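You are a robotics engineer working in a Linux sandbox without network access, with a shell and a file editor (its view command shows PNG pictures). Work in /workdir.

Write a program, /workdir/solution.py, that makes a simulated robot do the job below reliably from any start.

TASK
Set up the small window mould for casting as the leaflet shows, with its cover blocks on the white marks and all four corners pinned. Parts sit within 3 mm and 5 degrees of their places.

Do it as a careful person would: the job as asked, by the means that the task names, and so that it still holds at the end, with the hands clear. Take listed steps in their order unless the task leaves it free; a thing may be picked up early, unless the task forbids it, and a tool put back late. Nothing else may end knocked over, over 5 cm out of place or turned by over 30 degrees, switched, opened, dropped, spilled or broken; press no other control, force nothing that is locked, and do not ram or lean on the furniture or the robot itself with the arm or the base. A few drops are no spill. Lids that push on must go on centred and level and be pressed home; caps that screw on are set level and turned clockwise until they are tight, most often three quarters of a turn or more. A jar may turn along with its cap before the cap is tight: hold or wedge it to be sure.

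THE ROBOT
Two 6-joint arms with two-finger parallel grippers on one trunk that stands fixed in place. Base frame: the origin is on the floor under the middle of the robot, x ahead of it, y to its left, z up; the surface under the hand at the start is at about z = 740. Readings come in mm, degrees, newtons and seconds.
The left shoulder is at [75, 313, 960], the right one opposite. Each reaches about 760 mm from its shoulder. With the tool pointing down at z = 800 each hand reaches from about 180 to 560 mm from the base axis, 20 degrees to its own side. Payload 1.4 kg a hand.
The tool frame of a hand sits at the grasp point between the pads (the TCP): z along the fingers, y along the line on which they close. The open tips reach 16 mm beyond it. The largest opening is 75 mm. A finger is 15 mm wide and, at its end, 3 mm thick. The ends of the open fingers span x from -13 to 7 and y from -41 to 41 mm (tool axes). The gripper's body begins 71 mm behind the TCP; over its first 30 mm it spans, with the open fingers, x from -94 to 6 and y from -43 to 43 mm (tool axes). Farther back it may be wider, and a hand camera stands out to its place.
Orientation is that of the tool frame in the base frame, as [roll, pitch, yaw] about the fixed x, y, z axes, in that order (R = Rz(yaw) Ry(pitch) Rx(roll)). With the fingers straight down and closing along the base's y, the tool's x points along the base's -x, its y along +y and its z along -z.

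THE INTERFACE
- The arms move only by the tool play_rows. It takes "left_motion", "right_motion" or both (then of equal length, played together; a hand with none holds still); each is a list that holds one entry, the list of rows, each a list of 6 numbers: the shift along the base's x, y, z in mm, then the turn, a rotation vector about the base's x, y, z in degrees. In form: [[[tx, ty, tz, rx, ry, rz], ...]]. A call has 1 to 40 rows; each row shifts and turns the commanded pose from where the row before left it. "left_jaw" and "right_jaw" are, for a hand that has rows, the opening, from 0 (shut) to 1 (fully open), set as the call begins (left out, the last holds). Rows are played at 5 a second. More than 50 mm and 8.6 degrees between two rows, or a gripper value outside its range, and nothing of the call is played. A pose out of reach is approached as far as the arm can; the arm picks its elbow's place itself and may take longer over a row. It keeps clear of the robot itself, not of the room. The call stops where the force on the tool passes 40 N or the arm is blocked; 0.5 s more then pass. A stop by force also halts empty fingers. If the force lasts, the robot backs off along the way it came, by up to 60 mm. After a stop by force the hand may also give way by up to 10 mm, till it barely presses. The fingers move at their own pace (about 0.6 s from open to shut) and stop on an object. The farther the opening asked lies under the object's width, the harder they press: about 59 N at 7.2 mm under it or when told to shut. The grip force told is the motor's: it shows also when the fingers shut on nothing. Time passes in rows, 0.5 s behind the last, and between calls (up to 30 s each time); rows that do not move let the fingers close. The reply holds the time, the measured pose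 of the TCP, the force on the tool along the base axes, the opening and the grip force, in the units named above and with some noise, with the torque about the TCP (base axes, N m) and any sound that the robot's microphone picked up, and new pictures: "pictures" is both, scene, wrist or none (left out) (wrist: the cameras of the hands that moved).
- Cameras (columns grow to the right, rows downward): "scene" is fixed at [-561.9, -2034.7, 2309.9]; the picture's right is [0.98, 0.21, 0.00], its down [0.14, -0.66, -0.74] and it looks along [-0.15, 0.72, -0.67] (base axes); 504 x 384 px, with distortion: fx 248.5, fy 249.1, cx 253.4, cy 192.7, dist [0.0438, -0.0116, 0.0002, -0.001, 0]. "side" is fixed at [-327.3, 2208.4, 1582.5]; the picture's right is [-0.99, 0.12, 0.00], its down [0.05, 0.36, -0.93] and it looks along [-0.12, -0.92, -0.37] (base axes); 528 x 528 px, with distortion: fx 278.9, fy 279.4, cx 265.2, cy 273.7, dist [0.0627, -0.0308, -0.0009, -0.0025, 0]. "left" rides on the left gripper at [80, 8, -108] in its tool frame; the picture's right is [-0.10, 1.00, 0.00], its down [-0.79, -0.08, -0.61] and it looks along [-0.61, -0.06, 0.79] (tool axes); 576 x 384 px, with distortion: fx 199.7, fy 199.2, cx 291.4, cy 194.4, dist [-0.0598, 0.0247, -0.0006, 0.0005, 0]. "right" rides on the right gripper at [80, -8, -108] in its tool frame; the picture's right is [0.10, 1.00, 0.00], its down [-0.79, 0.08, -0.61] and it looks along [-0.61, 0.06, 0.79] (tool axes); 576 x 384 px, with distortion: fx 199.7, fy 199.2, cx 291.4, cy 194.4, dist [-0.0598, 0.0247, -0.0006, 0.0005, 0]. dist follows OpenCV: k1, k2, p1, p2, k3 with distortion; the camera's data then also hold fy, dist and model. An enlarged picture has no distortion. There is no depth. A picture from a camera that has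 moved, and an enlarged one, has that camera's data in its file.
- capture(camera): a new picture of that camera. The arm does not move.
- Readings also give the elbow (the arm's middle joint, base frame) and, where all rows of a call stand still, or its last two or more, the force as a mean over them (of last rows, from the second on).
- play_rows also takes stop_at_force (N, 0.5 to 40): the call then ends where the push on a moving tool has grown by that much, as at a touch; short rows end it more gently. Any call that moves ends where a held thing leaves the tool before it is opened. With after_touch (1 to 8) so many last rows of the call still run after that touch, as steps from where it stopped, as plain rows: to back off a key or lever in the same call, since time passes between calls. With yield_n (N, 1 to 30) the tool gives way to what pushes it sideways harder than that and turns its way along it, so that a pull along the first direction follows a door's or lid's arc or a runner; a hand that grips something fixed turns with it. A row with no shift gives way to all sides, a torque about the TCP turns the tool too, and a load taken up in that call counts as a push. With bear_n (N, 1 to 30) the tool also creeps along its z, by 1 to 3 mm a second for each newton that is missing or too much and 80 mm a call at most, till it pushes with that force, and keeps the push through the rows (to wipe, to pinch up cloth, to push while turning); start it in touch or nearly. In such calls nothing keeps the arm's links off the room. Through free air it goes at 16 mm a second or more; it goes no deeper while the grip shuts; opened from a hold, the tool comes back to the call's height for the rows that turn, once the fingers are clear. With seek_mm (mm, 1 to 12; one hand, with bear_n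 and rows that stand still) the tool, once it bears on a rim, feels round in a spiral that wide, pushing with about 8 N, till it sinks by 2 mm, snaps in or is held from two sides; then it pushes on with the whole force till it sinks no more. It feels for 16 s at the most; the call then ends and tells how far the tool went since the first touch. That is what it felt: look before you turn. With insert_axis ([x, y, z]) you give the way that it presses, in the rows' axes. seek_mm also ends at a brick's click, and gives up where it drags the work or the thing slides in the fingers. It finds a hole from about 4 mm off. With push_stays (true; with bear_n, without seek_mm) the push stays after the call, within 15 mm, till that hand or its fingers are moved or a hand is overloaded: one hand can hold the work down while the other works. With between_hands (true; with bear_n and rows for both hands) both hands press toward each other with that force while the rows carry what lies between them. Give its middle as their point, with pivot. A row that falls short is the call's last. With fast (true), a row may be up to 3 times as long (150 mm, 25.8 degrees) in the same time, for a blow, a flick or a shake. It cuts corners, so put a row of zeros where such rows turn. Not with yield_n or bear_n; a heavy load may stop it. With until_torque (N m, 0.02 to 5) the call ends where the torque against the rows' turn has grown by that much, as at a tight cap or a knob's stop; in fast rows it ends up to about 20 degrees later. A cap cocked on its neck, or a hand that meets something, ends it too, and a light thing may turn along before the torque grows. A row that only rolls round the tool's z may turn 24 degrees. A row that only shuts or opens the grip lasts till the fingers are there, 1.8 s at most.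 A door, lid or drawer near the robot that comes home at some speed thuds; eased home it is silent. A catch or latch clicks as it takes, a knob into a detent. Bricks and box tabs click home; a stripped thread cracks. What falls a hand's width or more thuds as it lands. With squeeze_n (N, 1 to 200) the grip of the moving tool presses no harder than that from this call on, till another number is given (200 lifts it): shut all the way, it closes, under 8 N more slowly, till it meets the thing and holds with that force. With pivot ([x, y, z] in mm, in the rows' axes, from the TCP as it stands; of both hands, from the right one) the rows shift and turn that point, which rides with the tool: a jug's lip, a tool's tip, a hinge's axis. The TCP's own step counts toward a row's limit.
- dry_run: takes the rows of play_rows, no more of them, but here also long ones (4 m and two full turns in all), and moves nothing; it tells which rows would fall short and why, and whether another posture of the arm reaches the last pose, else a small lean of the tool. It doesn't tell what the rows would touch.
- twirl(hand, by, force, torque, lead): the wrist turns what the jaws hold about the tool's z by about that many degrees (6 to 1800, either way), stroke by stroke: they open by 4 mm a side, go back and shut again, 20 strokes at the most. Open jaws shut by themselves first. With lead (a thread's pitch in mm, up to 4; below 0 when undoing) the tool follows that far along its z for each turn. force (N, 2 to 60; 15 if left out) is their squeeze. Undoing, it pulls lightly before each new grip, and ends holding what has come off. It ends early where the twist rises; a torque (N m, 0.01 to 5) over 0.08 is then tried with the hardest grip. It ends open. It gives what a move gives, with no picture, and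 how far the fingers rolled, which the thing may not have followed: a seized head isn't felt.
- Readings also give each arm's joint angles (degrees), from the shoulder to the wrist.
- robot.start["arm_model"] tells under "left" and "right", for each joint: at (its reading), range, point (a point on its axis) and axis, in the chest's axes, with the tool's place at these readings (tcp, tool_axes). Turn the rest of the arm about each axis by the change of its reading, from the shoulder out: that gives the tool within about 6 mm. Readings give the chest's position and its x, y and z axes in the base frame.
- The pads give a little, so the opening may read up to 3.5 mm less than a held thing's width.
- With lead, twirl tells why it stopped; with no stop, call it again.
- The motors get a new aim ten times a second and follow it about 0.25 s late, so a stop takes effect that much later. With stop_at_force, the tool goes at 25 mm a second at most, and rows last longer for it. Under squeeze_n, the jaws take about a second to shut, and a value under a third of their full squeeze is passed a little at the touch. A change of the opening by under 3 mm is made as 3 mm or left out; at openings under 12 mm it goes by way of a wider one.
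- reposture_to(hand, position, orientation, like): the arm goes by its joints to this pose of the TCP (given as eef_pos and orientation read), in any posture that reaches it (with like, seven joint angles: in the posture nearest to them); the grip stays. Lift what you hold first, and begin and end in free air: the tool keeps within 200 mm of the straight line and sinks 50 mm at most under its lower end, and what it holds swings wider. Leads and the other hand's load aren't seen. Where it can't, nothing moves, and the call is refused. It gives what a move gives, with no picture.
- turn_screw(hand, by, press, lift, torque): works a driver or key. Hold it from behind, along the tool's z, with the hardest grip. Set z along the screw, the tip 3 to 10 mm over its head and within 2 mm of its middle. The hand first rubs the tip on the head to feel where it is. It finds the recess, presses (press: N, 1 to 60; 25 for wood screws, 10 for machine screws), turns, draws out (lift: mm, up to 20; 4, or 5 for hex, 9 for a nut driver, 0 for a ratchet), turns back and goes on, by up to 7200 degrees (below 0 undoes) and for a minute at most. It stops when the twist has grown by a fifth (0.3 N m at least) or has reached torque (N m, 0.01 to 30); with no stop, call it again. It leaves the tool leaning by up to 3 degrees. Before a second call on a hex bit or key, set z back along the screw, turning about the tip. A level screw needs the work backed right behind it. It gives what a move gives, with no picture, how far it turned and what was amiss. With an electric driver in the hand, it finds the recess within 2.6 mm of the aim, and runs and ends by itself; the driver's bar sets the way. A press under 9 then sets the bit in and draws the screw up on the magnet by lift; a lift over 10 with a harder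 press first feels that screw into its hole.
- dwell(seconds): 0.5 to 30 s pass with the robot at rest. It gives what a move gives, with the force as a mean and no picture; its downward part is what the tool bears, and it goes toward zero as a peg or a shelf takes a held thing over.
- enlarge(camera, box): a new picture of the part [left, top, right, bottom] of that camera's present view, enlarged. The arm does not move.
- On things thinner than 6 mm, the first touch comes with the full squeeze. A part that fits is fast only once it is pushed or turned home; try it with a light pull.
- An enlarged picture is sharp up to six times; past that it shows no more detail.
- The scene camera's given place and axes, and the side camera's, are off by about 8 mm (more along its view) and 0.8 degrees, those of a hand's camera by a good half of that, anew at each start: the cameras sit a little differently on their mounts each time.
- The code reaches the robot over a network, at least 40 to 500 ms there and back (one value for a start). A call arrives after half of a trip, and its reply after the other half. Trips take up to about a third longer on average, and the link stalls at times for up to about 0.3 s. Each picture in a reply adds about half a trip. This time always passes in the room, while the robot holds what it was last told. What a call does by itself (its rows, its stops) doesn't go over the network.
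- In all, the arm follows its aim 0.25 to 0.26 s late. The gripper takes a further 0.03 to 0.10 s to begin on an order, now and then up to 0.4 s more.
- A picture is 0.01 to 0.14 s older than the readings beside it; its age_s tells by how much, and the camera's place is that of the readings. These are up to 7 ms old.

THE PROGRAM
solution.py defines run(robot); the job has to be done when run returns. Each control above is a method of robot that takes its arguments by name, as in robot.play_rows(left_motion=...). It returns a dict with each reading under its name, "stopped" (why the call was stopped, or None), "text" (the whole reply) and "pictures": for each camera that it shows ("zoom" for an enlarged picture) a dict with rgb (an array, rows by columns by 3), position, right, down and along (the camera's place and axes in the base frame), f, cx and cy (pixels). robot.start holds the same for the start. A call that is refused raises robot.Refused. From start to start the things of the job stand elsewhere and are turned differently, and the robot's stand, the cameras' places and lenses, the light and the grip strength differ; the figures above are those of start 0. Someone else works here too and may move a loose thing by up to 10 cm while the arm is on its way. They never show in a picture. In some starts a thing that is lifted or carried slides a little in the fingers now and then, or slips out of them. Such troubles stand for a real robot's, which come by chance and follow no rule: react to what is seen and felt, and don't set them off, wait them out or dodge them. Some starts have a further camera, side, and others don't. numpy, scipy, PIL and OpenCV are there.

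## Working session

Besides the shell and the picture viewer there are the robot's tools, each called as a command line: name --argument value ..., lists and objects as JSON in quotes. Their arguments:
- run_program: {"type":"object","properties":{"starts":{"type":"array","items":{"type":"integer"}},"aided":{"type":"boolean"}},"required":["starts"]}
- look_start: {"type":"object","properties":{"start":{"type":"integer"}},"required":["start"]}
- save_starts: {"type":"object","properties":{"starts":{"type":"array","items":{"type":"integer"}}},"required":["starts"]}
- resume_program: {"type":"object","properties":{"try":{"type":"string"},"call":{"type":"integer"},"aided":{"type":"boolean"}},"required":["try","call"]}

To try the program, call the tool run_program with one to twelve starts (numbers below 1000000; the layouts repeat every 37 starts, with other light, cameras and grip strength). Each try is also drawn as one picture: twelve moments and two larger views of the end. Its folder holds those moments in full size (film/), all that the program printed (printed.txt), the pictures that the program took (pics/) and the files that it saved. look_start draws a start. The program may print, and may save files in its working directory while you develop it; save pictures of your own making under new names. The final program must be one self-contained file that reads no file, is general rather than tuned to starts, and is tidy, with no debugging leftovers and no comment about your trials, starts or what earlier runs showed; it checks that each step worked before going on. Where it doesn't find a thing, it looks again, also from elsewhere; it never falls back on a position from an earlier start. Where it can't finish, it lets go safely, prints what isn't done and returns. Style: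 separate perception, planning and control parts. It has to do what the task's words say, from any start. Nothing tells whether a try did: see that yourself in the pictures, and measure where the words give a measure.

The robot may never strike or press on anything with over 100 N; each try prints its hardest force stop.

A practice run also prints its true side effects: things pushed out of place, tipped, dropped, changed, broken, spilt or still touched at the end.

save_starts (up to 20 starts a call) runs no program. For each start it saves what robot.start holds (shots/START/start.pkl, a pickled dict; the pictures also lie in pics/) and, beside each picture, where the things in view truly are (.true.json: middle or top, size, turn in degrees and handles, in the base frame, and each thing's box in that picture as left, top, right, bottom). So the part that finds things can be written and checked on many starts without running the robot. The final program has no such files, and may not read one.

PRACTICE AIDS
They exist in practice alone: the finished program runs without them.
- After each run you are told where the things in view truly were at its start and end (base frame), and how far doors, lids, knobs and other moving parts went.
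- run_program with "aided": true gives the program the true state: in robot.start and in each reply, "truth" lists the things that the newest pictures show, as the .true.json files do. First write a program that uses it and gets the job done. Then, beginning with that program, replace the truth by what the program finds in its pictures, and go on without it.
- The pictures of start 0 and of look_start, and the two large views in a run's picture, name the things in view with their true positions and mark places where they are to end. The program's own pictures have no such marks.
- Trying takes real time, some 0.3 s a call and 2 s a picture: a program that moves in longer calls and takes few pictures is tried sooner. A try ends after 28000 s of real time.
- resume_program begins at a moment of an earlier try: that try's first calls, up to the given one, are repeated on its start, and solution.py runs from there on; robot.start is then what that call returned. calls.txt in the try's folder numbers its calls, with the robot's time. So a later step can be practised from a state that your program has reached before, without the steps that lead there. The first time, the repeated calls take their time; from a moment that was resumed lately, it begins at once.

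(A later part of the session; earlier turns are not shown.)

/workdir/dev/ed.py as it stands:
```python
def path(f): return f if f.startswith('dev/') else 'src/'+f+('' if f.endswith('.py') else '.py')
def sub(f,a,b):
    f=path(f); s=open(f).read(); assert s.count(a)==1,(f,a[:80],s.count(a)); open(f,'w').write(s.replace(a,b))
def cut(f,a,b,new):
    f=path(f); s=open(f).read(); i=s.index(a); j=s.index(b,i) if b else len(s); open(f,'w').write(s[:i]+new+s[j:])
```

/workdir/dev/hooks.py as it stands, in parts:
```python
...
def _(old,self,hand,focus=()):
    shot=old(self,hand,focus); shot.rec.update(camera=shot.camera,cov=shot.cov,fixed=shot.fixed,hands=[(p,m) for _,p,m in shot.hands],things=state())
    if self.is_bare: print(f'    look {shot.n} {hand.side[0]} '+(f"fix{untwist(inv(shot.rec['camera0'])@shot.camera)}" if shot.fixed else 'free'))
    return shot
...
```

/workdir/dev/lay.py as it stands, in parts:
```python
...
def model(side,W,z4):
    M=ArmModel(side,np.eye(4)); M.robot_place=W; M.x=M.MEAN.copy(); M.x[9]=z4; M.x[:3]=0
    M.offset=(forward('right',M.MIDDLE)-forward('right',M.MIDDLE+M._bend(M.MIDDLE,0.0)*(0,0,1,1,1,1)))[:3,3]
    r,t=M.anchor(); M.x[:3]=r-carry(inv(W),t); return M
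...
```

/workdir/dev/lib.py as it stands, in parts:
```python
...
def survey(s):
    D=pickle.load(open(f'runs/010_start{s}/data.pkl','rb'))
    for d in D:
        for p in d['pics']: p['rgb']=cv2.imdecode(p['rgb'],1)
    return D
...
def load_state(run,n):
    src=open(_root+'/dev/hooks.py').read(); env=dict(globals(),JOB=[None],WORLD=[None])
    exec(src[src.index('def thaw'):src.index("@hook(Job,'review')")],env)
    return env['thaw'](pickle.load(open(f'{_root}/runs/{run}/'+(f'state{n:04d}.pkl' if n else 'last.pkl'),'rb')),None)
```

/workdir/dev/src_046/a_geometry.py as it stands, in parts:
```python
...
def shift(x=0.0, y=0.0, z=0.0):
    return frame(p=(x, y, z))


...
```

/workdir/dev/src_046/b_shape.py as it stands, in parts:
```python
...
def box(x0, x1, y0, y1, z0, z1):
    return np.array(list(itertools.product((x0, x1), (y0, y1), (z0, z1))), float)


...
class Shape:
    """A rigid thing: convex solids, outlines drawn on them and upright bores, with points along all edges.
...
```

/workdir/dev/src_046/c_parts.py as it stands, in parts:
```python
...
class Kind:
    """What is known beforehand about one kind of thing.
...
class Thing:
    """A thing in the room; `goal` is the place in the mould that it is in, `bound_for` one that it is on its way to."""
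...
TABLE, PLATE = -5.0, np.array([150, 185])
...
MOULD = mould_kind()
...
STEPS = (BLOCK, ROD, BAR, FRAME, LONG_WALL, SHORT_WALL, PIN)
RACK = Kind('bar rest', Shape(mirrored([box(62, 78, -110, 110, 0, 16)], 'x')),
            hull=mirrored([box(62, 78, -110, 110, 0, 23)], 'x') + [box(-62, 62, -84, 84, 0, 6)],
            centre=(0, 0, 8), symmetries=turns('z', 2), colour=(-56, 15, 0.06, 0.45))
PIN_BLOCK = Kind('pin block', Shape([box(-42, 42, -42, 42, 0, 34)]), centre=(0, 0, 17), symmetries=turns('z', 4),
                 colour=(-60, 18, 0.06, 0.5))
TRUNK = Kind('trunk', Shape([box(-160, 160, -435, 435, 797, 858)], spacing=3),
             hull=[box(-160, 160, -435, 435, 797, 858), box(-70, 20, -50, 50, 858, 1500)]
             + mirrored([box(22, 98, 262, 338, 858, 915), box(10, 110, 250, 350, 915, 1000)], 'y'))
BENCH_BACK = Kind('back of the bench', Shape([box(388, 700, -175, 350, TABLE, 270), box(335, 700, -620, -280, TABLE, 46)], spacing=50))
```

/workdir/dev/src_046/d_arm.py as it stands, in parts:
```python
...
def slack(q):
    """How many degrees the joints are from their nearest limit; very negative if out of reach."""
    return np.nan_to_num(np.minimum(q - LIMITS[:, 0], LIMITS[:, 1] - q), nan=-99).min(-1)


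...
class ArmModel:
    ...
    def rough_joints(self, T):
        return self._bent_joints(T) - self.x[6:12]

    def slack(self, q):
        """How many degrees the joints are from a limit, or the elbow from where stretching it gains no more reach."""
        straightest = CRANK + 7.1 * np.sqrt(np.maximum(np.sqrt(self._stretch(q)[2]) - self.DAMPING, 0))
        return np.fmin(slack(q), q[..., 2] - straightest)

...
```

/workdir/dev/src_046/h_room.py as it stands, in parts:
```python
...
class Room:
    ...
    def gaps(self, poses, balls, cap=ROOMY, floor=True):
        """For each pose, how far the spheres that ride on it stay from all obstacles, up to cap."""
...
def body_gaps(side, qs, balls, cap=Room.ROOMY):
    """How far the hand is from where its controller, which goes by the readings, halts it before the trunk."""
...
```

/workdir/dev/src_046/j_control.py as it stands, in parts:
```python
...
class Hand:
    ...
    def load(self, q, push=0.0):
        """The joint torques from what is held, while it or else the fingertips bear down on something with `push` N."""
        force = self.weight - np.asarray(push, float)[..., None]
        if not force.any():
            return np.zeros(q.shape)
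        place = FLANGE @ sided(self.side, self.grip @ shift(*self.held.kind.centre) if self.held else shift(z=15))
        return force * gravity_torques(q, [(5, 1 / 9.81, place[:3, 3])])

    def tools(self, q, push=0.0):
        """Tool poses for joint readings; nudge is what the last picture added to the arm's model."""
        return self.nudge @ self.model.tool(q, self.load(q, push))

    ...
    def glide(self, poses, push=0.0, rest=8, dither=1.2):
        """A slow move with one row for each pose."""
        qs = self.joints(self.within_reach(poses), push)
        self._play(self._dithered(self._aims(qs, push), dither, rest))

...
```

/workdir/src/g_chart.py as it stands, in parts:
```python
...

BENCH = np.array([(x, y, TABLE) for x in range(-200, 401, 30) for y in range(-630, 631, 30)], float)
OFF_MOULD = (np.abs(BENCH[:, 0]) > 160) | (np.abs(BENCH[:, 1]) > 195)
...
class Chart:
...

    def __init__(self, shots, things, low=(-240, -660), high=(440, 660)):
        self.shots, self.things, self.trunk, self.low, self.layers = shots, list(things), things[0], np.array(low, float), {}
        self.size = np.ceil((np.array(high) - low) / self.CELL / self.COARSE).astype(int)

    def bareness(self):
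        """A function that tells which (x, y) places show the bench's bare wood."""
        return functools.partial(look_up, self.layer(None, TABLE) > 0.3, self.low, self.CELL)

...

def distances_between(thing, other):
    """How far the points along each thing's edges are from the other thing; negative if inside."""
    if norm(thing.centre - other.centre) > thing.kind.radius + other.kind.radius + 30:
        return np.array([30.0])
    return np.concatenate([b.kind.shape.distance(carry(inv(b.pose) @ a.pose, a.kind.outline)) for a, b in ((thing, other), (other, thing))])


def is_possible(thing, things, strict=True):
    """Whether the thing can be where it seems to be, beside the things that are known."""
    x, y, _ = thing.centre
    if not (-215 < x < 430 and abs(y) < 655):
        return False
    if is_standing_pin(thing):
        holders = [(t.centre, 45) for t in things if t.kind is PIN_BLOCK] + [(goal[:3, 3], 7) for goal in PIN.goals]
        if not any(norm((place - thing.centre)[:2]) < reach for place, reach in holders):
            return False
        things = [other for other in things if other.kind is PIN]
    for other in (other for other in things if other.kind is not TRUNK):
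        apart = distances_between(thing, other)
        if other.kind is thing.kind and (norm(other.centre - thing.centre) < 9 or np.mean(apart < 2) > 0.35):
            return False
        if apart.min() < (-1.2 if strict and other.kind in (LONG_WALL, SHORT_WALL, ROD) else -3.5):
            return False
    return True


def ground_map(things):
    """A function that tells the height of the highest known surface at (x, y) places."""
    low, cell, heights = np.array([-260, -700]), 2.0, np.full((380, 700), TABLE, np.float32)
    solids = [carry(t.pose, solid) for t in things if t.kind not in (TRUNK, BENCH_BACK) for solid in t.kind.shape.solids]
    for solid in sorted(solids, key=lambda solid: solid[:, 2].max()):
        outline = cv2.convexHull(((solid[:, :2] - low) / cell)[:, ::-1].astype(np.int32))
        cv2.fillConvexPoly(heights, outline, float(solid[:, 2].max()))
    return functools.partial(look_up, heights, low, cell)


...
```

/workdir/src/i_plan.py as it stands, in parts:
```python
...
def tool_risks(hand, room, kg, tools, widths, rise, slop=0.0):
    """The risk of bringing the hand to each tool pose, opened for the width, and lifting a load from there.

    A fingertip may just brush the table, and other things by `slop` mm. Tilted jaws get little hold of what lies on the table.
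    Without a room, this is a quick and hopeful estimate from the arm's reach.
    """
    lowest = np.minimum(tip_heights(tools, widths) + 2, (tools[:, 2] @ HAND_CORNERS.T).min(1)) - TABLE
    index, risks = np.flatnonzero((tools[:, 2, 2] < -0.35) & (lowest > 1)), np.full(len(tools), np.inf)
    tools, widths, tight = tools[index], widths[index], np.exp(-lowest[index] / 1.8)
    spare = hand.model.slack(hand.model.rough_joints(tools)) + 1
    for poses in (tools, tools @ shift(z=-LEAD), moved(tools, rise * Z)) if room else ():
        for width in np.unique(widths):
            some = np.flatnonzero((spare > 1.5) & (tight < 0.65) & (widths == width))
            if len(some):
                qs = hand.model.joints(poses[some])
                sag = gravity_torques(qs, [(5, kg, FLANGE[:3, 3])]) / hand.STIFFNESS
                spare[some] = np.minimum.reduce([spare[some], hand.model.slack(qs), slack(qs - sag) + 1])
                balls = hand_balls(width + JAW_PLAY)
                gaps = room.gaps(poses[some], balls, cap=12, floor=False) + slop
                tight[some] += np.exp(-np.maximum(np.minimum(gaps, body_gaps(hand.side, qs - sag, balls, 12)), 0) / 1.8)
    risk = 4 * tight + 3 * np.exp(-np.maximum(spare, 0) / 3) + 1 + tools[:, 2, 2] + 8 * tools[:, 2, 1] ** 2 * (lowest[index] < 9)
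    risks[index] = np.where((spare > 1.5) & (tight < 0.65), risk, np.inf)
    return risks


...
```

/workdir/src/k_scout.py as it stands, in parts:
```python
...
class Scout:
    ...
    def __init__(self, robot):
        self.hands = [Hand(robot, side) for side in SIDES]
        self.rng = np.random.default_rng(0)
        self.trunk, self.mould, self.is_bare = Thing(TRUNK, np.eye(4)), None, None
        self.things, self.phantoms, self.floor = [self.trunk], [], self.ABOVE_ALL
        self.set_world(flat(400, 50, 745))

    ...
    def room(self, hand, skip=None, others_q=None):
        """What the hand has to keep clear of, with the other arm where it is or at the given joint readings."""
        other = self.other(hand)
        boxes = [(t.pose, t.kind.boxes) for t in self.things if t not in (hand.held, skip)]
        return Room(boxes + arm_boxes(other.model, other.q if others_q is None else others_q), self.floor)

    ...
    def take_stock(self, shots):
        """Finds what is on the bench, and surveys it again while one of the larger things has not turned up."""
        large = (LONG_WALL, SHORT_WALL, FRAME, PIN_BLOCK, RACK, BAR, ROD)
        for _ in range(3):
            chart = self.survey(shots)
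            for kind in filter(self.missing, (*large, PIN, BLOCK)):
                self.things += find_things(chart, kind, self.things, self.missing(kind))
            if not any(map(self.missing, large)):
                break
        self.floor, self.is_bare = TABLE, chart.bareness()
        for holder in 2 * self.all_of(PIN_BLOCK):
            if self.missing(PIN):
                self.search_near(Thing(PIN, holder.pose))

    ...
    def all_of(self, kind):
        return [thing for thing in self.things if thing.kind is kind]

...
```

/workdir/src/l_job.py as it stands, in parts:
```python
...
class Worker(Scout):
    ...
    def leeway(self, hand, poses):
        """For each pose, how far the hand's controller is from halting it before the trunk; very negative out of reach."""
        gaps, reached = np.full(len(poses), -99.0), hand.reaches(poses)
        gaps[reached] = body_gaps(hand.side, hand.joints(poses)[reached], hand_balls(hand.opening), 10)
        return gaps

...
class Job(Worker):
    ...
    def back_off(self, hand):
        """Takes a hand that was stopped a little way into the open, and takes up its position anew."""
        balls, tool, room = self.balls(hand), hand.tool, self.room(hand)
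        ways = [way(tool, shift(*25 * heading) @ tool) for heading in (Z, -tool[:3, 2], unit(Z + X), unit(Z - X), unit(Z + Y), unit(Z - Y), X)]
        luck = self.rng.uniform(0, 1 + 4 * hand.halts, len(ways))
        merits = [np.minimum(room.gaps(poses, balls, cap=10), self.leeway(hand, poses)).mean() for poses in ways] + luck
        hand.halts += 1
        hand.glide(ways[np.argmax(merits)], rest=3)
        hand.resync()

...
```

```bash
cd /workdir && export OMP_NUM_THREADS=1; ls runs/048_start63 | head -50 | tr '\n' ' '; grep -n "stock\|MOVE\|no corner" runs/048_start63/log.txt | head -60 | cut -c1-200; cat dev/top.py; cat dev/q2.py | head -40
```

```text
calls.txt data.pkl film film.png last.pkl log.txt pics printed.txt prof.out solution.py state0112.pkl state0141.pkl state0165.pkl state0194.pkl state0220.pkl state0248.pkl state0278.pkl state0315.pkl state0353.pkl state0379.pkl state0406.pkl state0430.pkl state0474.pkl state0531.pkl state0575.pkl state0605.pkl state0634.pkl state0683.pkl state0717.pkl state0751.pkl state0786.pkl state0811.pkl state0850.pkl state0875.pkl state0919.pkl state0946.pkl state0980.pkl state1014.pkl state1048.pkl state1082.pkl 1:  stock long wall [((80.0), (451.0), (0.92), (0.56)), ((15.0), (335.0), (0.81), (0.44))] 
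2:  stock short wall [((7.0), (230.0), (0.95), (0.61)), ((-21.0), (288.0), (0.82), (0.57))] 
3:  stock core frame [((246.0), (14.0), (0.91), (0.57))] 
4:  stock pin block [((209.0), (263.0), (0.81), (0.56))] 
5:  stock bar rest [((-48.0), (-321.0), (0.59), (0.63))] 
6:  stock grille bar [((-44.0), (-264.0), (0.97), (0.89)), ((-37.0), (-227.0), (0.96), (0.85)), ((-49.0), (-302.0), (0.91), (0.86)), ((-53.0), (-340.0), (0.72), (0.83))] 
7:  stock ribbed rod [((-54.0), (-416.0), (0.85), (0.75)), ((-51.0), (-378.0), (0.82), (0.74))] 
8:  stock corner pin [((286.0), (283.0), (0.84), (0.8)), ((234.0), (352.0), (0.83), (0.83)), ((267.0), (166.0), (0.79), (0.81))] SHORT
9:  stock cover block [((-23.0), (-520.0), (0.91), (0.78)), ((236.0), (-176.0), (0.87), (0.82)), ((213.0), (-272.0), (0.84), (0.82)), ((193.0), (-484.0), (0.87), (0.68))] 
14:  stock corner pin [] FALLEN
19:  stock corner pin [] FALLEN
24:  stock corner pin [] FALLEN
29:  stock corner pin [] FALLEN
31:MOVE 112 cover block right risk5.5 [ -23. -520.] lean6 -> [-92. 100.] lean6 goal grip[-8.1  0.  17.3] askew0
50:MOVE 141 cover block right risk5.5 [ 213. -272.] lean6 -> [ -92. -100.] lean6 goal grip[-8.1  0.  17.3] askew0
68:MOVE 165 cover block right risk5.3 [ 193. -484.] lean24 -> [ 92. 100.] lean24 goal grip[ 0.7  0.  16.2] askew0
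87:MOVE 194 cover block right risk4.6 [ 236. -176.] lean18 -> [  92. -100.] lean18 goal grip[ 0.4  0.  14.4] askew0
108:MOVE 224 ribbed rod right risk4.4 [ -57. -415.] lean15 -> [92.  0.] lean0 goal grip[-0.5  0.   9. ] askew0
126:MOVE 253 ribbed rod left risk4.8 [91. -4.] lean19 -> [92.  0.] lean19 goal grip[-0.5  0.  12. ] askew0
151:MOVE 293 ribbed rod right risk5.9 [ -55. -376.] lean0 -> [-92.   0.] lean0 goal grip[-0.5  0.   9. ] askew0
176:MOVE 331 grille bar right risk3.9 [ -50. -338.] lean0 -> [ 0. 66.] lean0 goal grip[-0.5  0.   8. ] askew0
193:MOVE 357 grille bar right risk3.9 [ -42. -263.] lean0 -> [ 0. 22.] lean0 goal grip[-0.5  0.   8. ] askew0
210:MOVE 383 grille bar right risk3.9 [ -45. -301.] lean0 -> [  0. -22.] lean0 goal grip[-0.5  0.   8. ] askew0
227:MOVE 410 grille bar right risk3.9 [ -38. -226.] lean0 -> [  0. -66.] lean0 goal grip[-0.5  0.   8. ] askew0
244:MOVE 435 core frame left risk4.9 [245.  14.] lean30 -> [0. 0.] lean30 goal grip[ 1.5  0.  12.5] askew0
275:MOVE 488 core frame left risk6.4 [246.  13.] lean30 -> [0. 0.] lean30 goal grip[ 1.5  0.  12.5] askew0
310:MOVE 550 core frame right risk7.2 [244.  13.] lean48 -> [0. 0.] lean48 goal grip[ 31.9   0.  -21. ] askew0
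327:MOVE 580 long wall left risk9.1 [ 80. 451.] lean42 -> [199. -96.] lean42 stage grip[14.2  4.2 18.3] askew0
343:MOVE 610 long wall right risk3.7 [198. -94.] lean0 -> [-118.    0.] lean0 goal grip[-0.5  4.2 24. ] askew0
360:MOVE 639 long wall left risk3.3 [ 14. 335.] lean6 -> [118.   0.] lean6 goal grip[ 1.8  4.2 23.9] askew0
386:MOVE 687 short wall left risk4.9 [  8. 230.] lean24 -> [  -0. -158.] lean24 goal grip[-10.1  -5.2  23.5] askew0
406:MOVE 722 short wall right risk3.2 [  -1. -159.] lean0 -> [  -0. -158.] lean0 goal grip[-0.5  5.2 25.5] askew0
425:MOVE 756 short wall left risk3.5 [-21. 288.] lean1 -> [  0. 158.] lean0 goal grip[-0.5 -5.2 25.5] askew0
442:MOVE 786 corner pin left risk12.7 [234. 352.] lean10 -> [210. 115.] lean10 stage grip[-6.9  0.  11.6] askew0
458:MOVE 814 corner pin left risk6.6 [209. 116.] lean39 -> [128. 164.] lean52 goal grip[-5.6  0.  16.5] askew0
478:MOVE 850 corner pin left risk13.2 [267. 166.] lean20 -> [199. 132.] lean20 stage grip[5.6 0.  8.3] askew0
495:MOVE 879 corner pin right risk6.5 [204. 131.] lean51 -> [ 128. -164.] lean40 goal grip[-4.7  0.  17.5] askew0
516:MOVE 919 corner pin left risk14.8 [286. 283.] lean20 -> [102. 299.] lean20 stage grip[-6.6  0.  12.7] askew0
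533:MOVE 949 corner pin left risk7.6 [103. 305.] lean48 -> [-128.  164.] lean44 goal grip[-5.   0.  17.2] askew0
569:  stock corner pin [] FALLEN
587:  stock corner pin [] FALLEN
605:  stock corner pin [] FALLEN
from lib import *
def draw(things,extra=(),k=0.62,title=''):
    im=np.full((int(720*k),int(1250*k),3),255,np.uint8); px=lambda p:np.rint(np.c_[(625-p[:,1])*k,(500-p[:,0])*k]).astype(np.int32)
    for t,col in [(t,(150,150,150) if t.kind in(TRUNK,BENCH_BACK,MOULD) else (0,0,0)) for t in things]+list(extra):
        for lo,hi in t.kind.boxes: cv2.polylines(im,[cv2.convexHull(px(carry(t.pose,box(*np.c_[lo,hi].ravel()))))],True,col,1)
    cv2.putText(im,title,(5,20),0,.6,(255,0,0),1); return im
if __name__=='__main__':
    ims=[]
    for r in sys.argv[1:]:
        J=load_state(r,int(sorted(glob.glob(f'runs/{r}/state*'))[0][-8:-4])); ims.append(draw(J.things,title=r))
    grid(ims,2)
import sys; sys.path.insert(0,'dev')
from lib import *
ims=[]
xs,ys=np.arange(680,200,-2.),np.arange(720,-720,-2.)
P=np.stack(np.broadcast_arrays(xs[:,None],ys[None],-5.),-1)
for r in sys.argv[1:]:
    S,D=load2('runs/'+r); tot=np.zeros(P.shape); W=np.zeros(P.shape[:2])+1e-9
    for d in D['shots'][:45]:
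        if 'camera' not in d: continue
        sh,_=shot2(d); L=carry(inv(sh.camera),P); v=sh.views[0]; u=v.project(L).astype(np.float32)
        w=cv2.remap(sh.unmasked,u,None,cv2.INTER_LINEAR)**4*(L[...,2]>0.42*norm(L,axis=2))*(300/norm(L,axis=2))**12
        tot+=w[...,None]*cv2.remap(v.image,u,None,cv2.INTER_LINEAR); W+=w
    im=(tot/W[...,None]).astype(np.uint8).copy()
    px=lambda x,y:(int((720-y)/2),int((680-x)/2))
    for lo,hi in BENCH_BACK.boxes: cv2.rectangle(im,px(*lo[:2]),px(*hi[:2]),(255,0,0),1)
    cv2.putText(im,r[4:]+str((-D['things'][0][1][:2,3]).round()),(5,15),0,.5,(0,0,255),1); ims.append(im)
grid(ims,2)
```

```bash
cd /workdir && ls shots | tr '\n' ' '; python - <<'E'
import json,glob
for f in sorted(glob.glob('shots/*/pics/*scene*.true.json')+glob.glob('shots/*/pics/*side*.true.json'))[:2]:
    d=json.load(open(f)); print(f, type(d), (d if isinstance(d,list) else list(d))[:3])
E
```

```text
0 1 10 11 12 13 14 15 16 17 18 19 2 20 21 22 23 24 25 26 27 28 29 3 30 31 32 33 34 35 36 4 5 500 501 502 503 504 505 506 507 508 509 510 511 512 513 514 515 516 517 518 519 6 7 8 9 shots/0/pics/000_scene.true.json <class 'dict'> ['time_s', 'things']
shots/0/pics/000_side.true.json <class 'dict'> ['time_s', 'things']
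```

```bash
cd /workdir && export OMP_NUM_THREADS=1; python - <<'E'
import json,glob,collections
import numpy as np
names=collections.Counter()
for s in range(37):
    T={}
    for f in glob.glob(f'shots/{s}/pics/*.true.json'):
        for t in json.load(open(f))['things']:
            c=t.get('centre') or t.get('middle') or t.get('top'); T[t['name'],tuple(np.round(c))]=t
    names.update(k[0] for k in T)
    m=[k[1] for k in T if k[0]=='mould pallet']
    lf=[(k[0][:8],k[1],T[k].get('size'),T[k].get('yaw')) for k in T if 'leaf' in k[0] or 'stand' in k[0]]
    pins=[tuple(int(v) for v in k[1][:2]) for k in T if k[0] in('corner pin','cover block') and k[1][0]>650]
    print(s,len(T),[int(v) for v in m[0][:2]] if m else None,pins,lf)
print(names)
E
```

```text
0 16 None [] []
1 16 None [(678, -461), (683, -297)] []
2 16 None [] []
3 16 None [(726, 270)] []
4 16 None [(720, 219)] []
5 16 None [(773, -132)] []
6 16 None [(657, 371)] []
7 16 None [(664, 261)] []
8 16 None [] []
9 16 None [(664, -394)] []
10 16 None [] []
11 16 None [(726, -104)] []
12 16 None [] []
13 16 None [] []
14 16 None [] []
15 16 None [(665, -143), (746, -129), (720, -242), (772, 396)] []
16 16 None [(697, -343), (652, -360), (808, 257), (737, 285)] []
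17 16 None [] []
18 16 None [(665, 267)] []
19 16 None [(680, -167), (658, 264)] []
20 16 None [(662, -12), (684, 419)] []
21 16 None [(665, -94)] []
22 16 None [] []
23 16 None [] []
24 16 None [(721, -147), (656, -96)] []
25 16 None [(731, 347)] []
26 16 None [] []
27 16 None [(655, -122), (683, 424)] []
28 16 None [(669, -453)] []
29 16 None [(668, -323), (728, 306)] []
30 16 None [] []
31 16 None [(651, 448)] []
32 16 None [(716, -173), (697, -367), (652, 343)] []
33 16 None [] []
34 16 None [(695, -109), (656, 400)] []
35 16 None [(674, -260)] []
36 16 None [] []
Counter({'short grille bar': 148, 'cover block': 145, 'ribbed rod': 74, 'long mould wall': 74, 'short mould wall': 74, 'corner pin': 40, 'core frame': 37})
```

```bash
cd /workdir && export OMP_NUM_THREADS=1; python dev/q2.py 048_start63 048_start55 && python dev/top.py 048_start63 >/dev/null; python dev/q2.py 048_start63 048_start55; cat runs/048_start63/printed.txt | head -30 | cut -c1-600
```

```text
EXC RuntimeError('dev limit') ['run:2945', 'run:2821', 'finish:2806', 'work:2776']
calls 1082 t 3185.7 cpu 283 placed 18
wall {'reposture_to': 2, 'nreposture_to': 4, 'play_rows': 1300, 'nplay_rows': 716, 'play_rowsP': 249, 'nplay_rowsP': 228, 'enlarge': 65, 'nenlarge': 134}
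```

View /workdir/pics/mont.png

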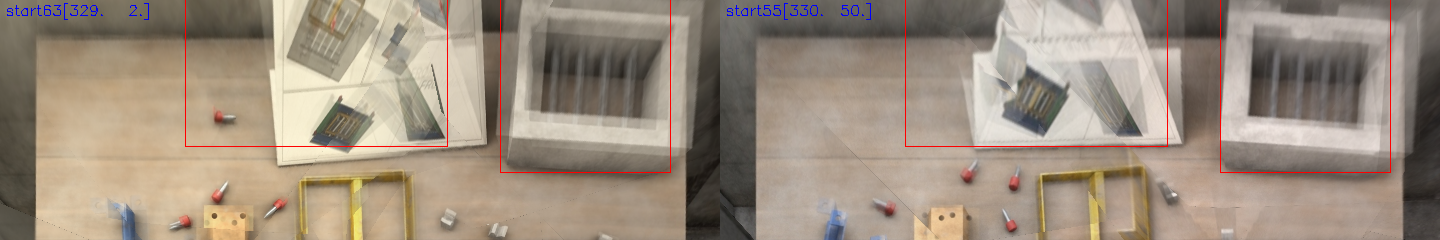

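```bash
cd /workdir && export OMP_NUM_THREADS=1; cp -r src dev/src_048; grep -n "BENCH_BACK" -r src dev/*.py | cut -c1-170; cat src/f_shots.py
```

```text
src/k_scout.py:117:                    self.things += [self.mould, Thing(BENCH_BACK, np.eye(4))]
src/g_chart.py:147:    solids = [carry(t.pose, solid) for t in things if t.kind not in (TRUNK, BENCH_BACK) for solid in t.kind.shape.solids]
src/g_chart.py:225:    fixtures, found, sure = [t for t in things if t.kind in (MOULD, BENCH_BACK, PIN_BLOCK, kind)], [], []
src/c_parts.py:163:BENCH_BACK = Kind('back of the bench', Shape([box(388, 700, -175, 350, TABLE, 270), box(335, 700, -620, -280, TABLE, 46)], spacing=50))
dev/cov.py:10:    trunk=Thing(TRUNK,W); return fake([trunk,Thing(MOULD,np.eye(4)),Thing(BENCH_BACK,np.eye(4))]+things,hands)
dev/g7.py:15:    D=loaddata(f); W,things=true_things(D); things+=[Thing(MOULD,np.eye(4)),Thing(TRUNK,W),Thing(BENCH_BACK,np.eye(4))]; refs={'left':[],'right':[]}
dev/g8.py:4:    D=loaddata(f); W,things=true_things(D); S=shots_of(D); fixed=[Thing(MOULD,np.eye(4)),Thing(TRUNK,W),Thing(BENCH_BACK,np.eye(4))]
dev/hooks.py:92:KINDS={k.name:k for k in STEPS+(RACK,PIN_BLOCK,MOULD,TRUNK,BENCH_BACK)}
dev/lib.py:112:KINDS={k.name:k for k in STEPS+(RACK,PIN_BLOCK,MOULD,TRUNK,BENCH_BACK)}
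dev/lib.py:132:    S=[s for t in things if t.kind not in(TRUNK,BENCH_BACK) for s in sh.sights(t.kind.shape,lambda x,t=t:inv(sh.camera)@t.pose,sh.blockers(things,t),gap=3)
dev/q2.py:15:    for lo,hi in BENCH_BACK.boxes: cv2.rectangle(im,px(*lo[:2]),px(*hi[:2]),(255,0,0),1)
dev/top.py:4:    for t,col in [(t,(150,150,150) if t.kind in(TRUNK,BENCH_BACK,MOULD) else (0,0,0)) for t in things]+list(extra):

# ============================================================================ perception: the mould and single things

def finger_shape(sign):
    inner = [(7, 0, 16), (-8, 0, 16), (-89, 0, -46), (-89, 0, -60), (7, 0, -60)]
    outer = [(7, 3, 16), (-8, 3, 16), (7, 24, -46), (7, 24, -60), (-89, 24, -46), (-89, 24, -60)]
    return Shape([np.array(inner + outer, float) * (1, sign, 1)], spacing=50)


FINGERS = {sign: finger_shape(sign) for sign in (1, -1)}
PALM = Shape([box(-150, 8, -80, 80, -170, -52)], spacing=200)


def adjoint(T):
    """Carries a small twist from the frame T into the frame that T is given in."""
    R = T[:3, :3]
    return np.block([[R, np.radians(np.cross(T[:3, 3], R.T).T)], [np.zeros((3, 3)), R]])


class Shot:
    """The pictures that a hand's camera took from one place, and that place (camera) with its covariance."""

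    def __init__(self, pictures, camera, cov, seat, opening):
        self.views, self.camera, self.cov = [View(picture) for picture in pictures], camera, cov
        self.fixed, self.wood, self.hands, self.tints = False, None, [], {}
        self.add_hand(inv(seat), opening)

    def add_hand(self, tool, opening):
        """Takes note of a hand in the picture; tool is its pose in the camera's frame."""
        self.hands += [(PALM, tool, 0)] + [(FINGERS[s], tool @ shift(y=s * opening / 2), 1.2) for s in (1, -1)]

    def blockers(self, things, skip=None):
        """(shape, pose in the camera's frame, margin) of the hands and the things."""
        back = inv(self.camera)
        return self.hands + [(t.kind.shape, back @ t.pose, {MOULD: 0, TRUNK: 5}.get(t.kind, 0.7)) for t in things if t is not skip]

    def sights(self, shape, pose, blockers, **options):
        """One Sight of the shape for each picture; pose(x) is in the camera's frame."""
        found = []
        for view in self.views:
            turn = inv(view.stated) @ self.views[0].stated
            found.append(Sight(view, shape, lambda x, turn=turn: turn @ pose(x),
                               [(other, turn @ place, margin) for other, place, margin in blockers], **options))
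        return found

    def shows(self, points, things=(), skip=None):
        """Which of the world's points are in the picture and not hidden."""
        local = carry(inv(self.camera), points)
        seen = self.views[0].shows(local)
        for shape, place, margin in self.blockers(things, skip):
            back = inv(place)
            seen[seen] = ~shape.hides(back[:3, 3], carry(back, local[seen]), margin)
        return seen

    def tones(self):
        """For each pixel the logarithms of red over green, of blue over green and of green."""
        red, green, blue = np.log(cv2.GaussianBlur(self.views[0].image, (0, 0), 0.7) + 4).transpose(2, 0, 1)
        return np.dstack([red - green, blue - green, green])

    def unmasked(self):
        """1 where a pixel is clear of the hand."""
        view = self.views[0]
        pixels = np.mgrid[4:view.height:8, 4:view.width:8][::-1].reshape(2, -1).T
        far, clear = 1000 * view.rays(pixels), np.ones(len(pixels), bool)
        for shape, place, margin in self.blockers(()):
            clear &= ~shape.hides(inv(place)[:3, 3], carry(inv(place), far), margin + 2)
        return cv2.resize(clear.reshape(view.height // 8, -1).astype(np.float32), (view.width, view.height)) ** 4

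    def tint(self, colour):
        """How much each pixel has a kind's colour, 0 to 1; without a colour, how much it is like bare wood.

        Grey parts share their hue with the mould's plate, so off the wood they also have to be brighter than what is around.
        """
        if colour not in self.tints:
            self.tints = {colour: self._tint(colour)}
        return self.tints[colour]

    def _tint(self, colour):
        red, blue, light = (self.tones - self.wood).astype(np.float32).transpose(2, 0, 1)
        saturation = np.hypot(red, blue)
        if colour is None:
            return np.clip(2.5 - saturation / 0.035, 0, 1) * np.clip(4 + light / 0.2, 0, 1)
        hue, width, least, most = colour
        tint = np.clip(2 - np.abs(wrap(np.degrees(np.arctan2(blue, red)) - hue)) / width, 0, 1)
        tint *= np.clip(1.3 * (saturation / least - 1), 0, 1) * np.clip(6 - 5 * saturation / most, 0, 1)
        if least >= 0.06:
            return tint
        around = cv2.medianBlur(np.uint8(np.clip(128 + 100 * np.dstack([red, blue, light]), 0, 255)), 31) / 100 - 1.28
        darkest = np.where(np.hypot(around[..., 0], around[..., 1]) > 0.05, np.maximum(around[..., 2] + 0.05, -0.75), -0.75)
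        return (tint * np.clip((light - darkest) / 0.25, 0, 1)).astype(np.float32)

    def on_level(self, pixels, z):
        rays = self.views[0].rays(pixels) @ self.camera[:3, :3].T
        return self.camera[:3, 3] + rays * ((z - self.camera[2, 3]) / np.minimum(rays[:, 2:], -1e-3))


def white_marks(shot, level):
    """Places on the level of small white patches on a dark ground, the likeliest first."""
    white = cv2.GaussianBlur(shot.views[0].image.min(2), (0, 0), 0.8)
    ground = cv2.medianBlur(white.astype(np.uint8), 41).astype(np.float32)
    least = np.clip(1.45 * ground + 10, 110, (ground + 255) / 2 + 10)
    count, labels, stats, centres = cv2.connectedComponentsWithStats((white > least).astype(np.uint8))
    found = []
    for i in (i for i in range(1, count) if stats[i, 4] >= 12):
        p = shot.on_level(centres[i] + np.array([(0, 0), (1, 0), (0, 1)]), level)
        area = stats[i, 4] * norm(np.cross(p[1] - p[0], p[2] - p[0]))
        patch = (labels == i).astype(np.uint8)
        rim = cv2.dilate(patch, np.ones((13, 13))) > cv2.dilate(patch, np.ones((5, 5)))
        bright = np.percentile(white[patch > 0], 70)
        dark = np.percentile(white[rim], 80) / (bright if bright < 250 else 310)
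        if 150 < area < 1500 and dark < 0.68 and norm(p[0, :2] - shot.camera[:2, 3]) < 700:
            found.append((min(area, 700) * (1 - dark), p[0, :2]))
    return [place for _, place in sorted(found, key=lambda mark: -mark[0])]


def find_mould(shot):
    """The mould's pose, from pairs of white marks checked by its edges, or None."""
    marks, guesses = white_marks(shot, 0.0)[:5], []
    for (a, b), (i, j) in itertools.product(itertools.combinations(marks, 2), itertools.permutations(range(4), 2)):
        span = MARKS[j] - MARKS[i]
        if i < 2 and abs(norm(b - a) / norm(span) - 1) < 0.13:
            yaw = np.degrees(np.arctan2(*(b - a)[::-1]) - np.arctan2(*span[::-1]))
            pose = flat(*((a + b) / 2 - rot('z', yaw)[:2, :2] @ (MARKS[i] + MARKS[j]) / 2), 0, wrap(yaw, 180))
            places = carry(pose, np.c_[MARKS, np.zeros(4)])[:, :2]
            guesses.append((sum(max(0, 1 - norm(places - mark, axis=1).min() / 35) for mark in marks), pose))
    found = []
    for _, pose in sorted(guesses, key=lambda guess: -guess[0])[:8]:
        if shot.views[0].shows(carry(inv(shot.camera), pose[:3, 3])):
            for spread in ([8, 8, 10, 2.5, 2.5, 3], [3, 3, 4, 1, 1, 1]):
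                seen = inv(shot.camera) @ pose
                fit = Fit(shot.sights(MOULD.shape, lambda x: seen @ twist(x), shot.hands, gap=4), spread_of(spread))
                pose = pose @ twist(fit.x)
            found += [(fit.score, pose)] * int(fit.support > 0.62 and fit.count > 300)
    return max(found, key=lambda entry: entry[0], default=(0, None))[1]


def fix_camera(shot, things, widen=2.0):
    """Measures the camera's place against the mould and the parts that are in it. Tells whether that worked."""
    marks = [t for t in things if t.kind is MOULD or (t.goal is not None and t.kind in (FRAME, LONG_WALL, SHORT_WALL))]
    cov = shot.cov * widen ** 2
    for _ in range(2 if np.sqrt(np.trace(cov[:3, :3])) > 12 else 1):
        back = inv(shot.camera)
        sights = [sight for t in marks for sight in shot.sights(
            t.kind.shape, lambda x, seen=back @ t.pose: inv(twist(x)) @ seen, shot.blockers(things, t), gap=4)]
        fit = Fit(sights, cov)
        if fit.count < 80 or fit.support < 0.45:
            return False
        shot.camera, shot.cov = shot.camera @ twist(fit.x), fit.cov
        cov = np.diag([2, 2, 2, 0.6, 0.6, 0.6]) ** 2
    return True


def nudged(pose, centre, x):
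    """The pose, shifted and turned about the centre by a twist along the world's axes."""
    return shift(*centre) @ twist(x) @ shift(*-centre) @ pose


def is_standing_pin(thing):
    return thing.kind is PIN and lean_of(thing.pose) < 20


def spread_of(sigmas, axes=np.eye(3)):
    """The covariance of a twist along the world's axes, from standard deviations along other axes."""
    root = np.kron(np.eye(2), axes) * (np.array(sigmas) + 0.01)
    return root @ root.T


def doubt(cov):
    """The standard deviation of a place, in the direction in which it is known worst."""
    return np.sqrt(np.linalg.eigvalsh(cov[:3, :3])[-1])


def fit_thing(shots, thing, things, cov, search):
    """The Fit of a twist about the thing's centre that lays it on the shots' edges."""
    pose, centre = thing.pose, thing.centre
    return Fit([sight for shot in shots for sight in shot.sights(
        thing.kind.shape, lambda x, back=inv(shot.camera): back @ nudged(pose, centre, x), shot.blockers(things, thing),
        gap=2.0 if thing.kind.small else 3.0)], cov, search)


def best_fit(shots, thing, things, cov, starts):
    """Gives the thing the pose that explains the edges best. Returns the Fit and the start that led there.

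    A wide search can be lured away by strong edges nearby, so a narrow one is a rival to it.
    """
    tried = []
    for start, shares in [(starts[0], (0.1, 0.1))] + [(start, (1.0, 0.16)) for start in starts]:
        thing.pose = start
        for share, search in zip(shares, (True, False)):
            fit = fit_thing(shots, thing, things, share * cov, search)
            thing.pose = nudged(thing.pose, thing.centre, fit.x)
        tried.append((fit, start, thing.pose))
        if len(starts) == 1 and thing.kind.small and fit.support > 0.88:
            break
    fit, start, thing.pose = max(tried, key=lambda entry: entry[0].score)
    return fit, start


def rival_poses(thing, slides=(0,), turned=True):
    """Poses that a rough sighting leaves open: slid along the thing's length, or turned where it rests."""
    kind, yaws = thing.kind, (0,)
    if turned and kind.small and not is_standing_pin(thing):
        yaws = range(0, 180 if kind is BLOCK else 360, 30)
    elif turned and len(kind.symmetries) == 1:
        yaws = (0, 180)
    return [nudged(thing.pose @ shift(slide), carry(thing.pose, kind.middle), (0, 0, 0, 0, 0, yaw))
            for slide in (slides if kind in (LONG_WALL, SHORT_WALL) else (0,)) for yaw in yaws]


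def tumbled_poses(thing):
    """The poses of a small thing in all the ways it can lie at its place; the rival poses of a large one."""
    kind = thing.kind
    if not kind.small:
        return rival_poses(thing, (0, -12, 12))
    place = np.r_[carry(thing.pose, kind.middle)[:2], carry(thing.pose, kind.painted.corners)[:, 2].min()]
    poses = [thing.pose]
    for rest, yaw in itertools.product(kind.lies, range(0, 360, 30)):
        pose = flat(*place, yaw) @ shift(*-carry(rest, kind.middle)[:2]) @ rest
        if all(Thing(kind, pose).misfit(other)[1] > 5 for other in poses):
            poses.append(pose)
    return poses


def slipped_poses(thing, tool):
    """The poses of a held thing after it has slid or turned between the pads."""
    pads = tool @ shift(z=11)
    return [pads @ frame(rot('y', turn), (x, 0, z)) @ inv(pads) @ thing.pose
            for turn, x, z in itertools.product((0, 14, -14, 28, -28), (0, 7, -7), (0, 7, -7))]


def bar_ends(shot, thing, things):
    """For each end of a round bar that the shot shows: how far along its axis it is off, and the variance of that.

    The end is where the bar's side stops looking as it does farther in.
    """
    half, radius = thing.kind.shape.corners[:, :2].max(0)
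    eye, beyond = carry(inv(thing.pose), shot.camera[:3, 3]), np.arange(-85, 50, 0.25)
    angles = np.arctan2(eye[2], eye[1]) + np.radians(np.linspace(-36, 36, 5))
    for sign in (1, -1):
        side = np.stack(np.broadcast_arrays(sign * (half + beyond[:, None]), radius * np.cos(angles), radius * np.sin(angles)), -1)
        side = carry(thing.pose, side)
        unhidden, found = shot.shows(side[:, 2], things, thing), []
        for view in shot.views:
            local = carry(inv(view.stated) @ shot.views[0].stated @ inv(shot.camera), side)
            seen, pixels = unhidden & view.shows(local[:, 2]), view.project(local)
            red, green, blue = np.log(view.colours(pixels) + 8).transpose(2, 0, 1)
            looks = ndimage.gaussian_filter1d(np.dstack([red - green, blue - green, green / 4]), 1.5, axis=0)
            end = -45.0
            for _ in range(2):
                inner = seen & (beyond < end - 3) & (beyond > end - 30)
                if inner.sum() < 30:
                    break
                unlike = norm(looks - np.median(looks[inner], axis=0), axis=2).mean(1)
                evidence = np.clip(1 - unlike / (2 * np.percentile(unlike[inner], 75) + 0.035), -0.7, 0.7) * seen
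                total = np.cumsum(evidence)
                k = np.argmax(total)
                end = beyond[k]
            else:
                if 40 < k < len(beyond) - 24 and seen[k - 16:k + 16].all() and total[k] - total[k + 20] > 4:
                    mm_per_pixel = 0.25 / norm(pixels[k + 1, 2] - pixels[k, 2])
                    face = radius * max(sign * eye[0] - half, 0) / norm(eye[1:])
                    found.append((sign * (end - face), 0.3 + mm_per_pixel ** 2 + face ** 2))
        if found:
            yield min(found, key=lambda entry: entry[1])


def measure(shot, thing, things, cov, starts=None):
    """Corrects the thing's pose, whose covariance is cov, and the camera's by the edges of one shot.

    What the picture shows of their relative pose is shared out by how uncertain each is.
    Returns the Fit and the thing's new covariance.
    """
    A = adjoint(shift(*-thing.centre) @ shot.camera)
    both = cov + A @ shot.cov @ A.T
    fit, start = best_fit([shot], thing, things, both, starts or [thing.pose])
    seen, centre, gain = thing.pose, carry(start, thing.kind.centre), cov @ inv(both)
    thing.pose = nudged(start, centre, gain @ np.r_[thing.centre - centre, step(start, seen)[3:]])
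    shot.camera = thing.pose @ inv(seen) @ shot.camera
    cov = cov - gain @ cov + gain @ inv(inv(both) + fit.information) @ gain.T
    ends = np.array(list(bar_ends(shot, thing, things) if thing.kind.shape.endless else ()))
    if len(ends):
        slide, weight = np.average(ends[:, 0], weights=1 / ends[:, 1], returned=True)
        along = np.r_[thing.pose[:3, 0], 0, 0, 0]
        gain = cov @ along / (along @ both @ along + 1 / weight + (np.var(ends[:, 0]) if len(ends) == 2 else 1.5))
        thing.pose, cov = thing.pose @ shift(gain @ along * slide), cov - np.outer(gain, along @ cov)
    return fit, cov
```

```bash
cd /workdir && export OMP_NUM_THREADS=1; cat > dev/ee.py <<'E'
from ed import *
sub('c_parts',"BENCH_BACK = Kind('back of the bench', Shape([box(388, 700, -175, 350, TABLE, 270), box(335, 700, -620, -280, TABLE, 46)], spacing=50))",
"""SAMPLE = Kind('sample window', Shape([box(335, 700, -620, -280, TABLE, 46)], spacing=50))
LEAFLET = Kind('half of the leaflet stand', Shape([box(388, 700, -170, 170, TABLE, 270)], spacing=50))""")
sub('g_chart',"BENCH = np.array([(x, y, TABLE) for x in range(-200, 401, 30) for y in range(-630, 631, 30)], float)",
"BENCH = np.array([(x, y, TABLE) for x in range(-200, 461, 30) for y in range(-630, 631, 30) if x <= 400 or 240 <= y <= 510], float)")
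sub('g_chart',"high=(440, 660)","high=(520, 660)")
sub('g_chart',"-215 < x < 430 and","-215 < x < 505 and")
sub('g_chart',"if t.kind not in (TRUNK, BENCH_BACK) for","if t.kind not in (TRUNK, SAMPLE, LEAFLET) for")
sub('g_chart',"np.full((380, 700), TABLE","np.full((400, 700), TABLE")
sub('g_chart',"(MOULD, BENCH_BACK, PIN_BLOCK, kind)","(MOULD, SAMPLE, LEAFLET, PIN_BLOCK, kind)")
sub('g_chart',"def distances_between(thing, other):",'''def leaflet_poses(is_bare):
    """The poses of two boxes that together fill the room of the leaflet's stand, out to where bare wood shows beside it."""
    for side, widest in ((1, 325), (-1, 255)):
        places = np.stack(np.meshgrid(np.arange(405, 440, 5), side * np.arange(90, widest + 1, 5)), -1)
        edge = places[np.argmax(np.cumsum(0.5 - is_bare(places).mean(1))), 0, 1]
        yield shift(y=edge - side * 150)


def distances_between(thing, other):''')
sub('k_scout',"self.things += [self.mould, Thing(BENCH_BACK, np.eye(4))]",
"self.things += [self.mould, Thing(SAMPLE, np.eye(4))] + [Thing(LEAFLET, pose) for pose in leaflet_poses(self.is_bare)]")
sub('k_scout',"self.trunk, self.mould, self.is_bare = Thing(TRUNK, np.eye(4)), None, None",
"self.trunk, self.mould = Thing(TRUNK, np.eye(4)), None\n        self.is_bare = functools.partial(look_up, np.zeros((1, 1), bool), 0, 1)")
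sub('k_scout',"""            chart = self.survey(shots)
            for kind in filter""","""            chart = self.survey(shots)
            self.is_bare = chart.bareness()
            for half, pose in zip(self.all_of(LEAFLET), leaflet_poses(self.is_bare)):
                half.pose = pose
            for kind in filter""")
sub('k_scout',"self.floor, self.is_bare = TABLE, chart.bareness()","self.floor = TABLE")
# trunk halts
sub('i_plan',"""    spare = hand.model.slack(hand.model.rough_joints(tools)) + 1
""","""    spare, leeway = hand.model.slack(hand.model.rough_joints(tools)) + 1, np.full(len(tools), 24.0)
""")
sub('i_plan',"""                gaps = room.gaps(poses[some], balls, cap=12, floor=False) + slop
                tight[some] += np.exp(-np.maximum(np.minimum(gaps, body_gaps(hand.side, qs - sag, balls, 12)), 0) / 1.8)
    risk = 4 * tight + 3 * np.exp(-np.maximum(spare, 0) / 3) + 1 + tools[:, 2, 2] + 8 * tools[:, 2, 1] ** 2 * (lowest[index] < 9)
    risks[index] = np.where((spare > 1.5) & (tight < 0.65), risk, np.inf)
""","""                tight[some] += np.exp(-np.maximum(room.gaps(poses[some], balls, cap=12, floor=False) + slop, 0) / 1.8)
                leeway[some] = np.minimum.reduce([leeway[some], *(body_gaps(hand.side, q, balls, 24) for q in (qs, qs - sag))])
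    risk = 4 * tight + 3 * np.exp(-np.maximum(spare, 0) / 3) + 6 * np.exp(-np.maximum(leeway, 0) / 4)
    risk += 1 + tools[:, 2, 2] + 8 * tools[:, 2, 1] ** 2 * (lowest[index] < 9)
    risks[index] = np.where((spare > 1.5) & (tight < 0.65) & (leeway > -1), risk, np.inf)
""")
sub('l_job',"hand.glide(ways[np.argmax(merits)], rest=3)","hand.glide(ways[np.argmax(merits)], rest=3, dither=0)")
# dev
sub('dev/hooks.py',"KINDS={k.name:k for k in STEPS+(RACK,PIN_BLOCK,MOULD,TRUNK,BENCH_BACK)}","BENCH_BACK = Kind('back of the bench', Shape([box(388, 700, -175, 350, TABLE, 270), box(335, 700, -620, -280, TABLE, 46)], spacing=50))\nKINDS={k.name:k for k in STEPS+(RACK,PIN_BLOCK,MOULD,TRUNK,BENCH_BACK,SAMPLE,LEAFLET)}")
sub('dev/hooks.py',"if self.is_bare: print(f'    look","if self.floor<0: print(f'    look")
sub('dev/lib.py',"KINDS={k.name:k for k in STEPS+(RACK,PIN_BLOCK,MOULD,TRUNK,BENCH_BACK)}","BENCH_BACK = Kind('back of the bench', Shape([box(388, 700, -175, 350, TABLE, 270), box(335, 700, -620, -280, TABLE, 46)], spacing=50))\nKINDS={k.name:k for k in STEPS+(RACK,PIN_BLOCK,MOULD,TRUNK,BENCH_BACK,SAMPLE,LEAFLET)}")
sub('dev/lib.py',"if t.kind not in(TRUNK,BENCH_BACK) for s","if t.kind not in(TRUNK,BENCH_BACK,SAMPLE,LEAFLET) for s")
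sub('dev/top.py',"t.kind in(TRUNK,BENCH_BACK,MOULD)","t.kind in(TRUNK,BENCH_BACK,MOULD,SAMPLE,LEAFLET)")
E
python dev/ee.py && cat > dev/q3.py <<'E'
import sys; sys.path.insert(0,'dev')
from lib import *
for r in sorted(glob.glob('runs/04[3-8]_start*')):
    r=r[5:]; F=sorted(glob.glob(f'runs/{r}/state*'))
    if not F: continue
    J=load_state(r,int(F[0][-8:-4]))
    if not J.is_bare: continue
    a,b=[p[1,3] for p in leaflet_poses(J.is_bare)]; s=int(r.split('start')[1])%37
    print(f'{s}:{a+150:.0f},{b-150:.0f}({a-b+300:.0f})',end='  ')
E
python dev/q3.py
```

```text
1:90,-180(270)  11:155,-235(390)  15:260,-115(375)  16:230,-120(350)  19:190,-170(360)  29:190,-255(445)  32:90,-205(295)  5:270,-120(390)  15:260,-90(350)  32:90,-210(300)  1:90,-155(245)  15:260,-90(350)  19:140,-170(310)  20:225,-185(410)  24:250,-90(340)  27:165,-195(360)  32:190,-205(395)  25:175,-210(385)  13:250,-155(405)  14:200,-155(355)  17:285,-105(390)  18:200,-185(385)  21:155,-225(380)  23:265,-110(375)  26:165,-225(390)  28:210,-145(355)  30:115,-200(315)  31:185,-200(385)  
```

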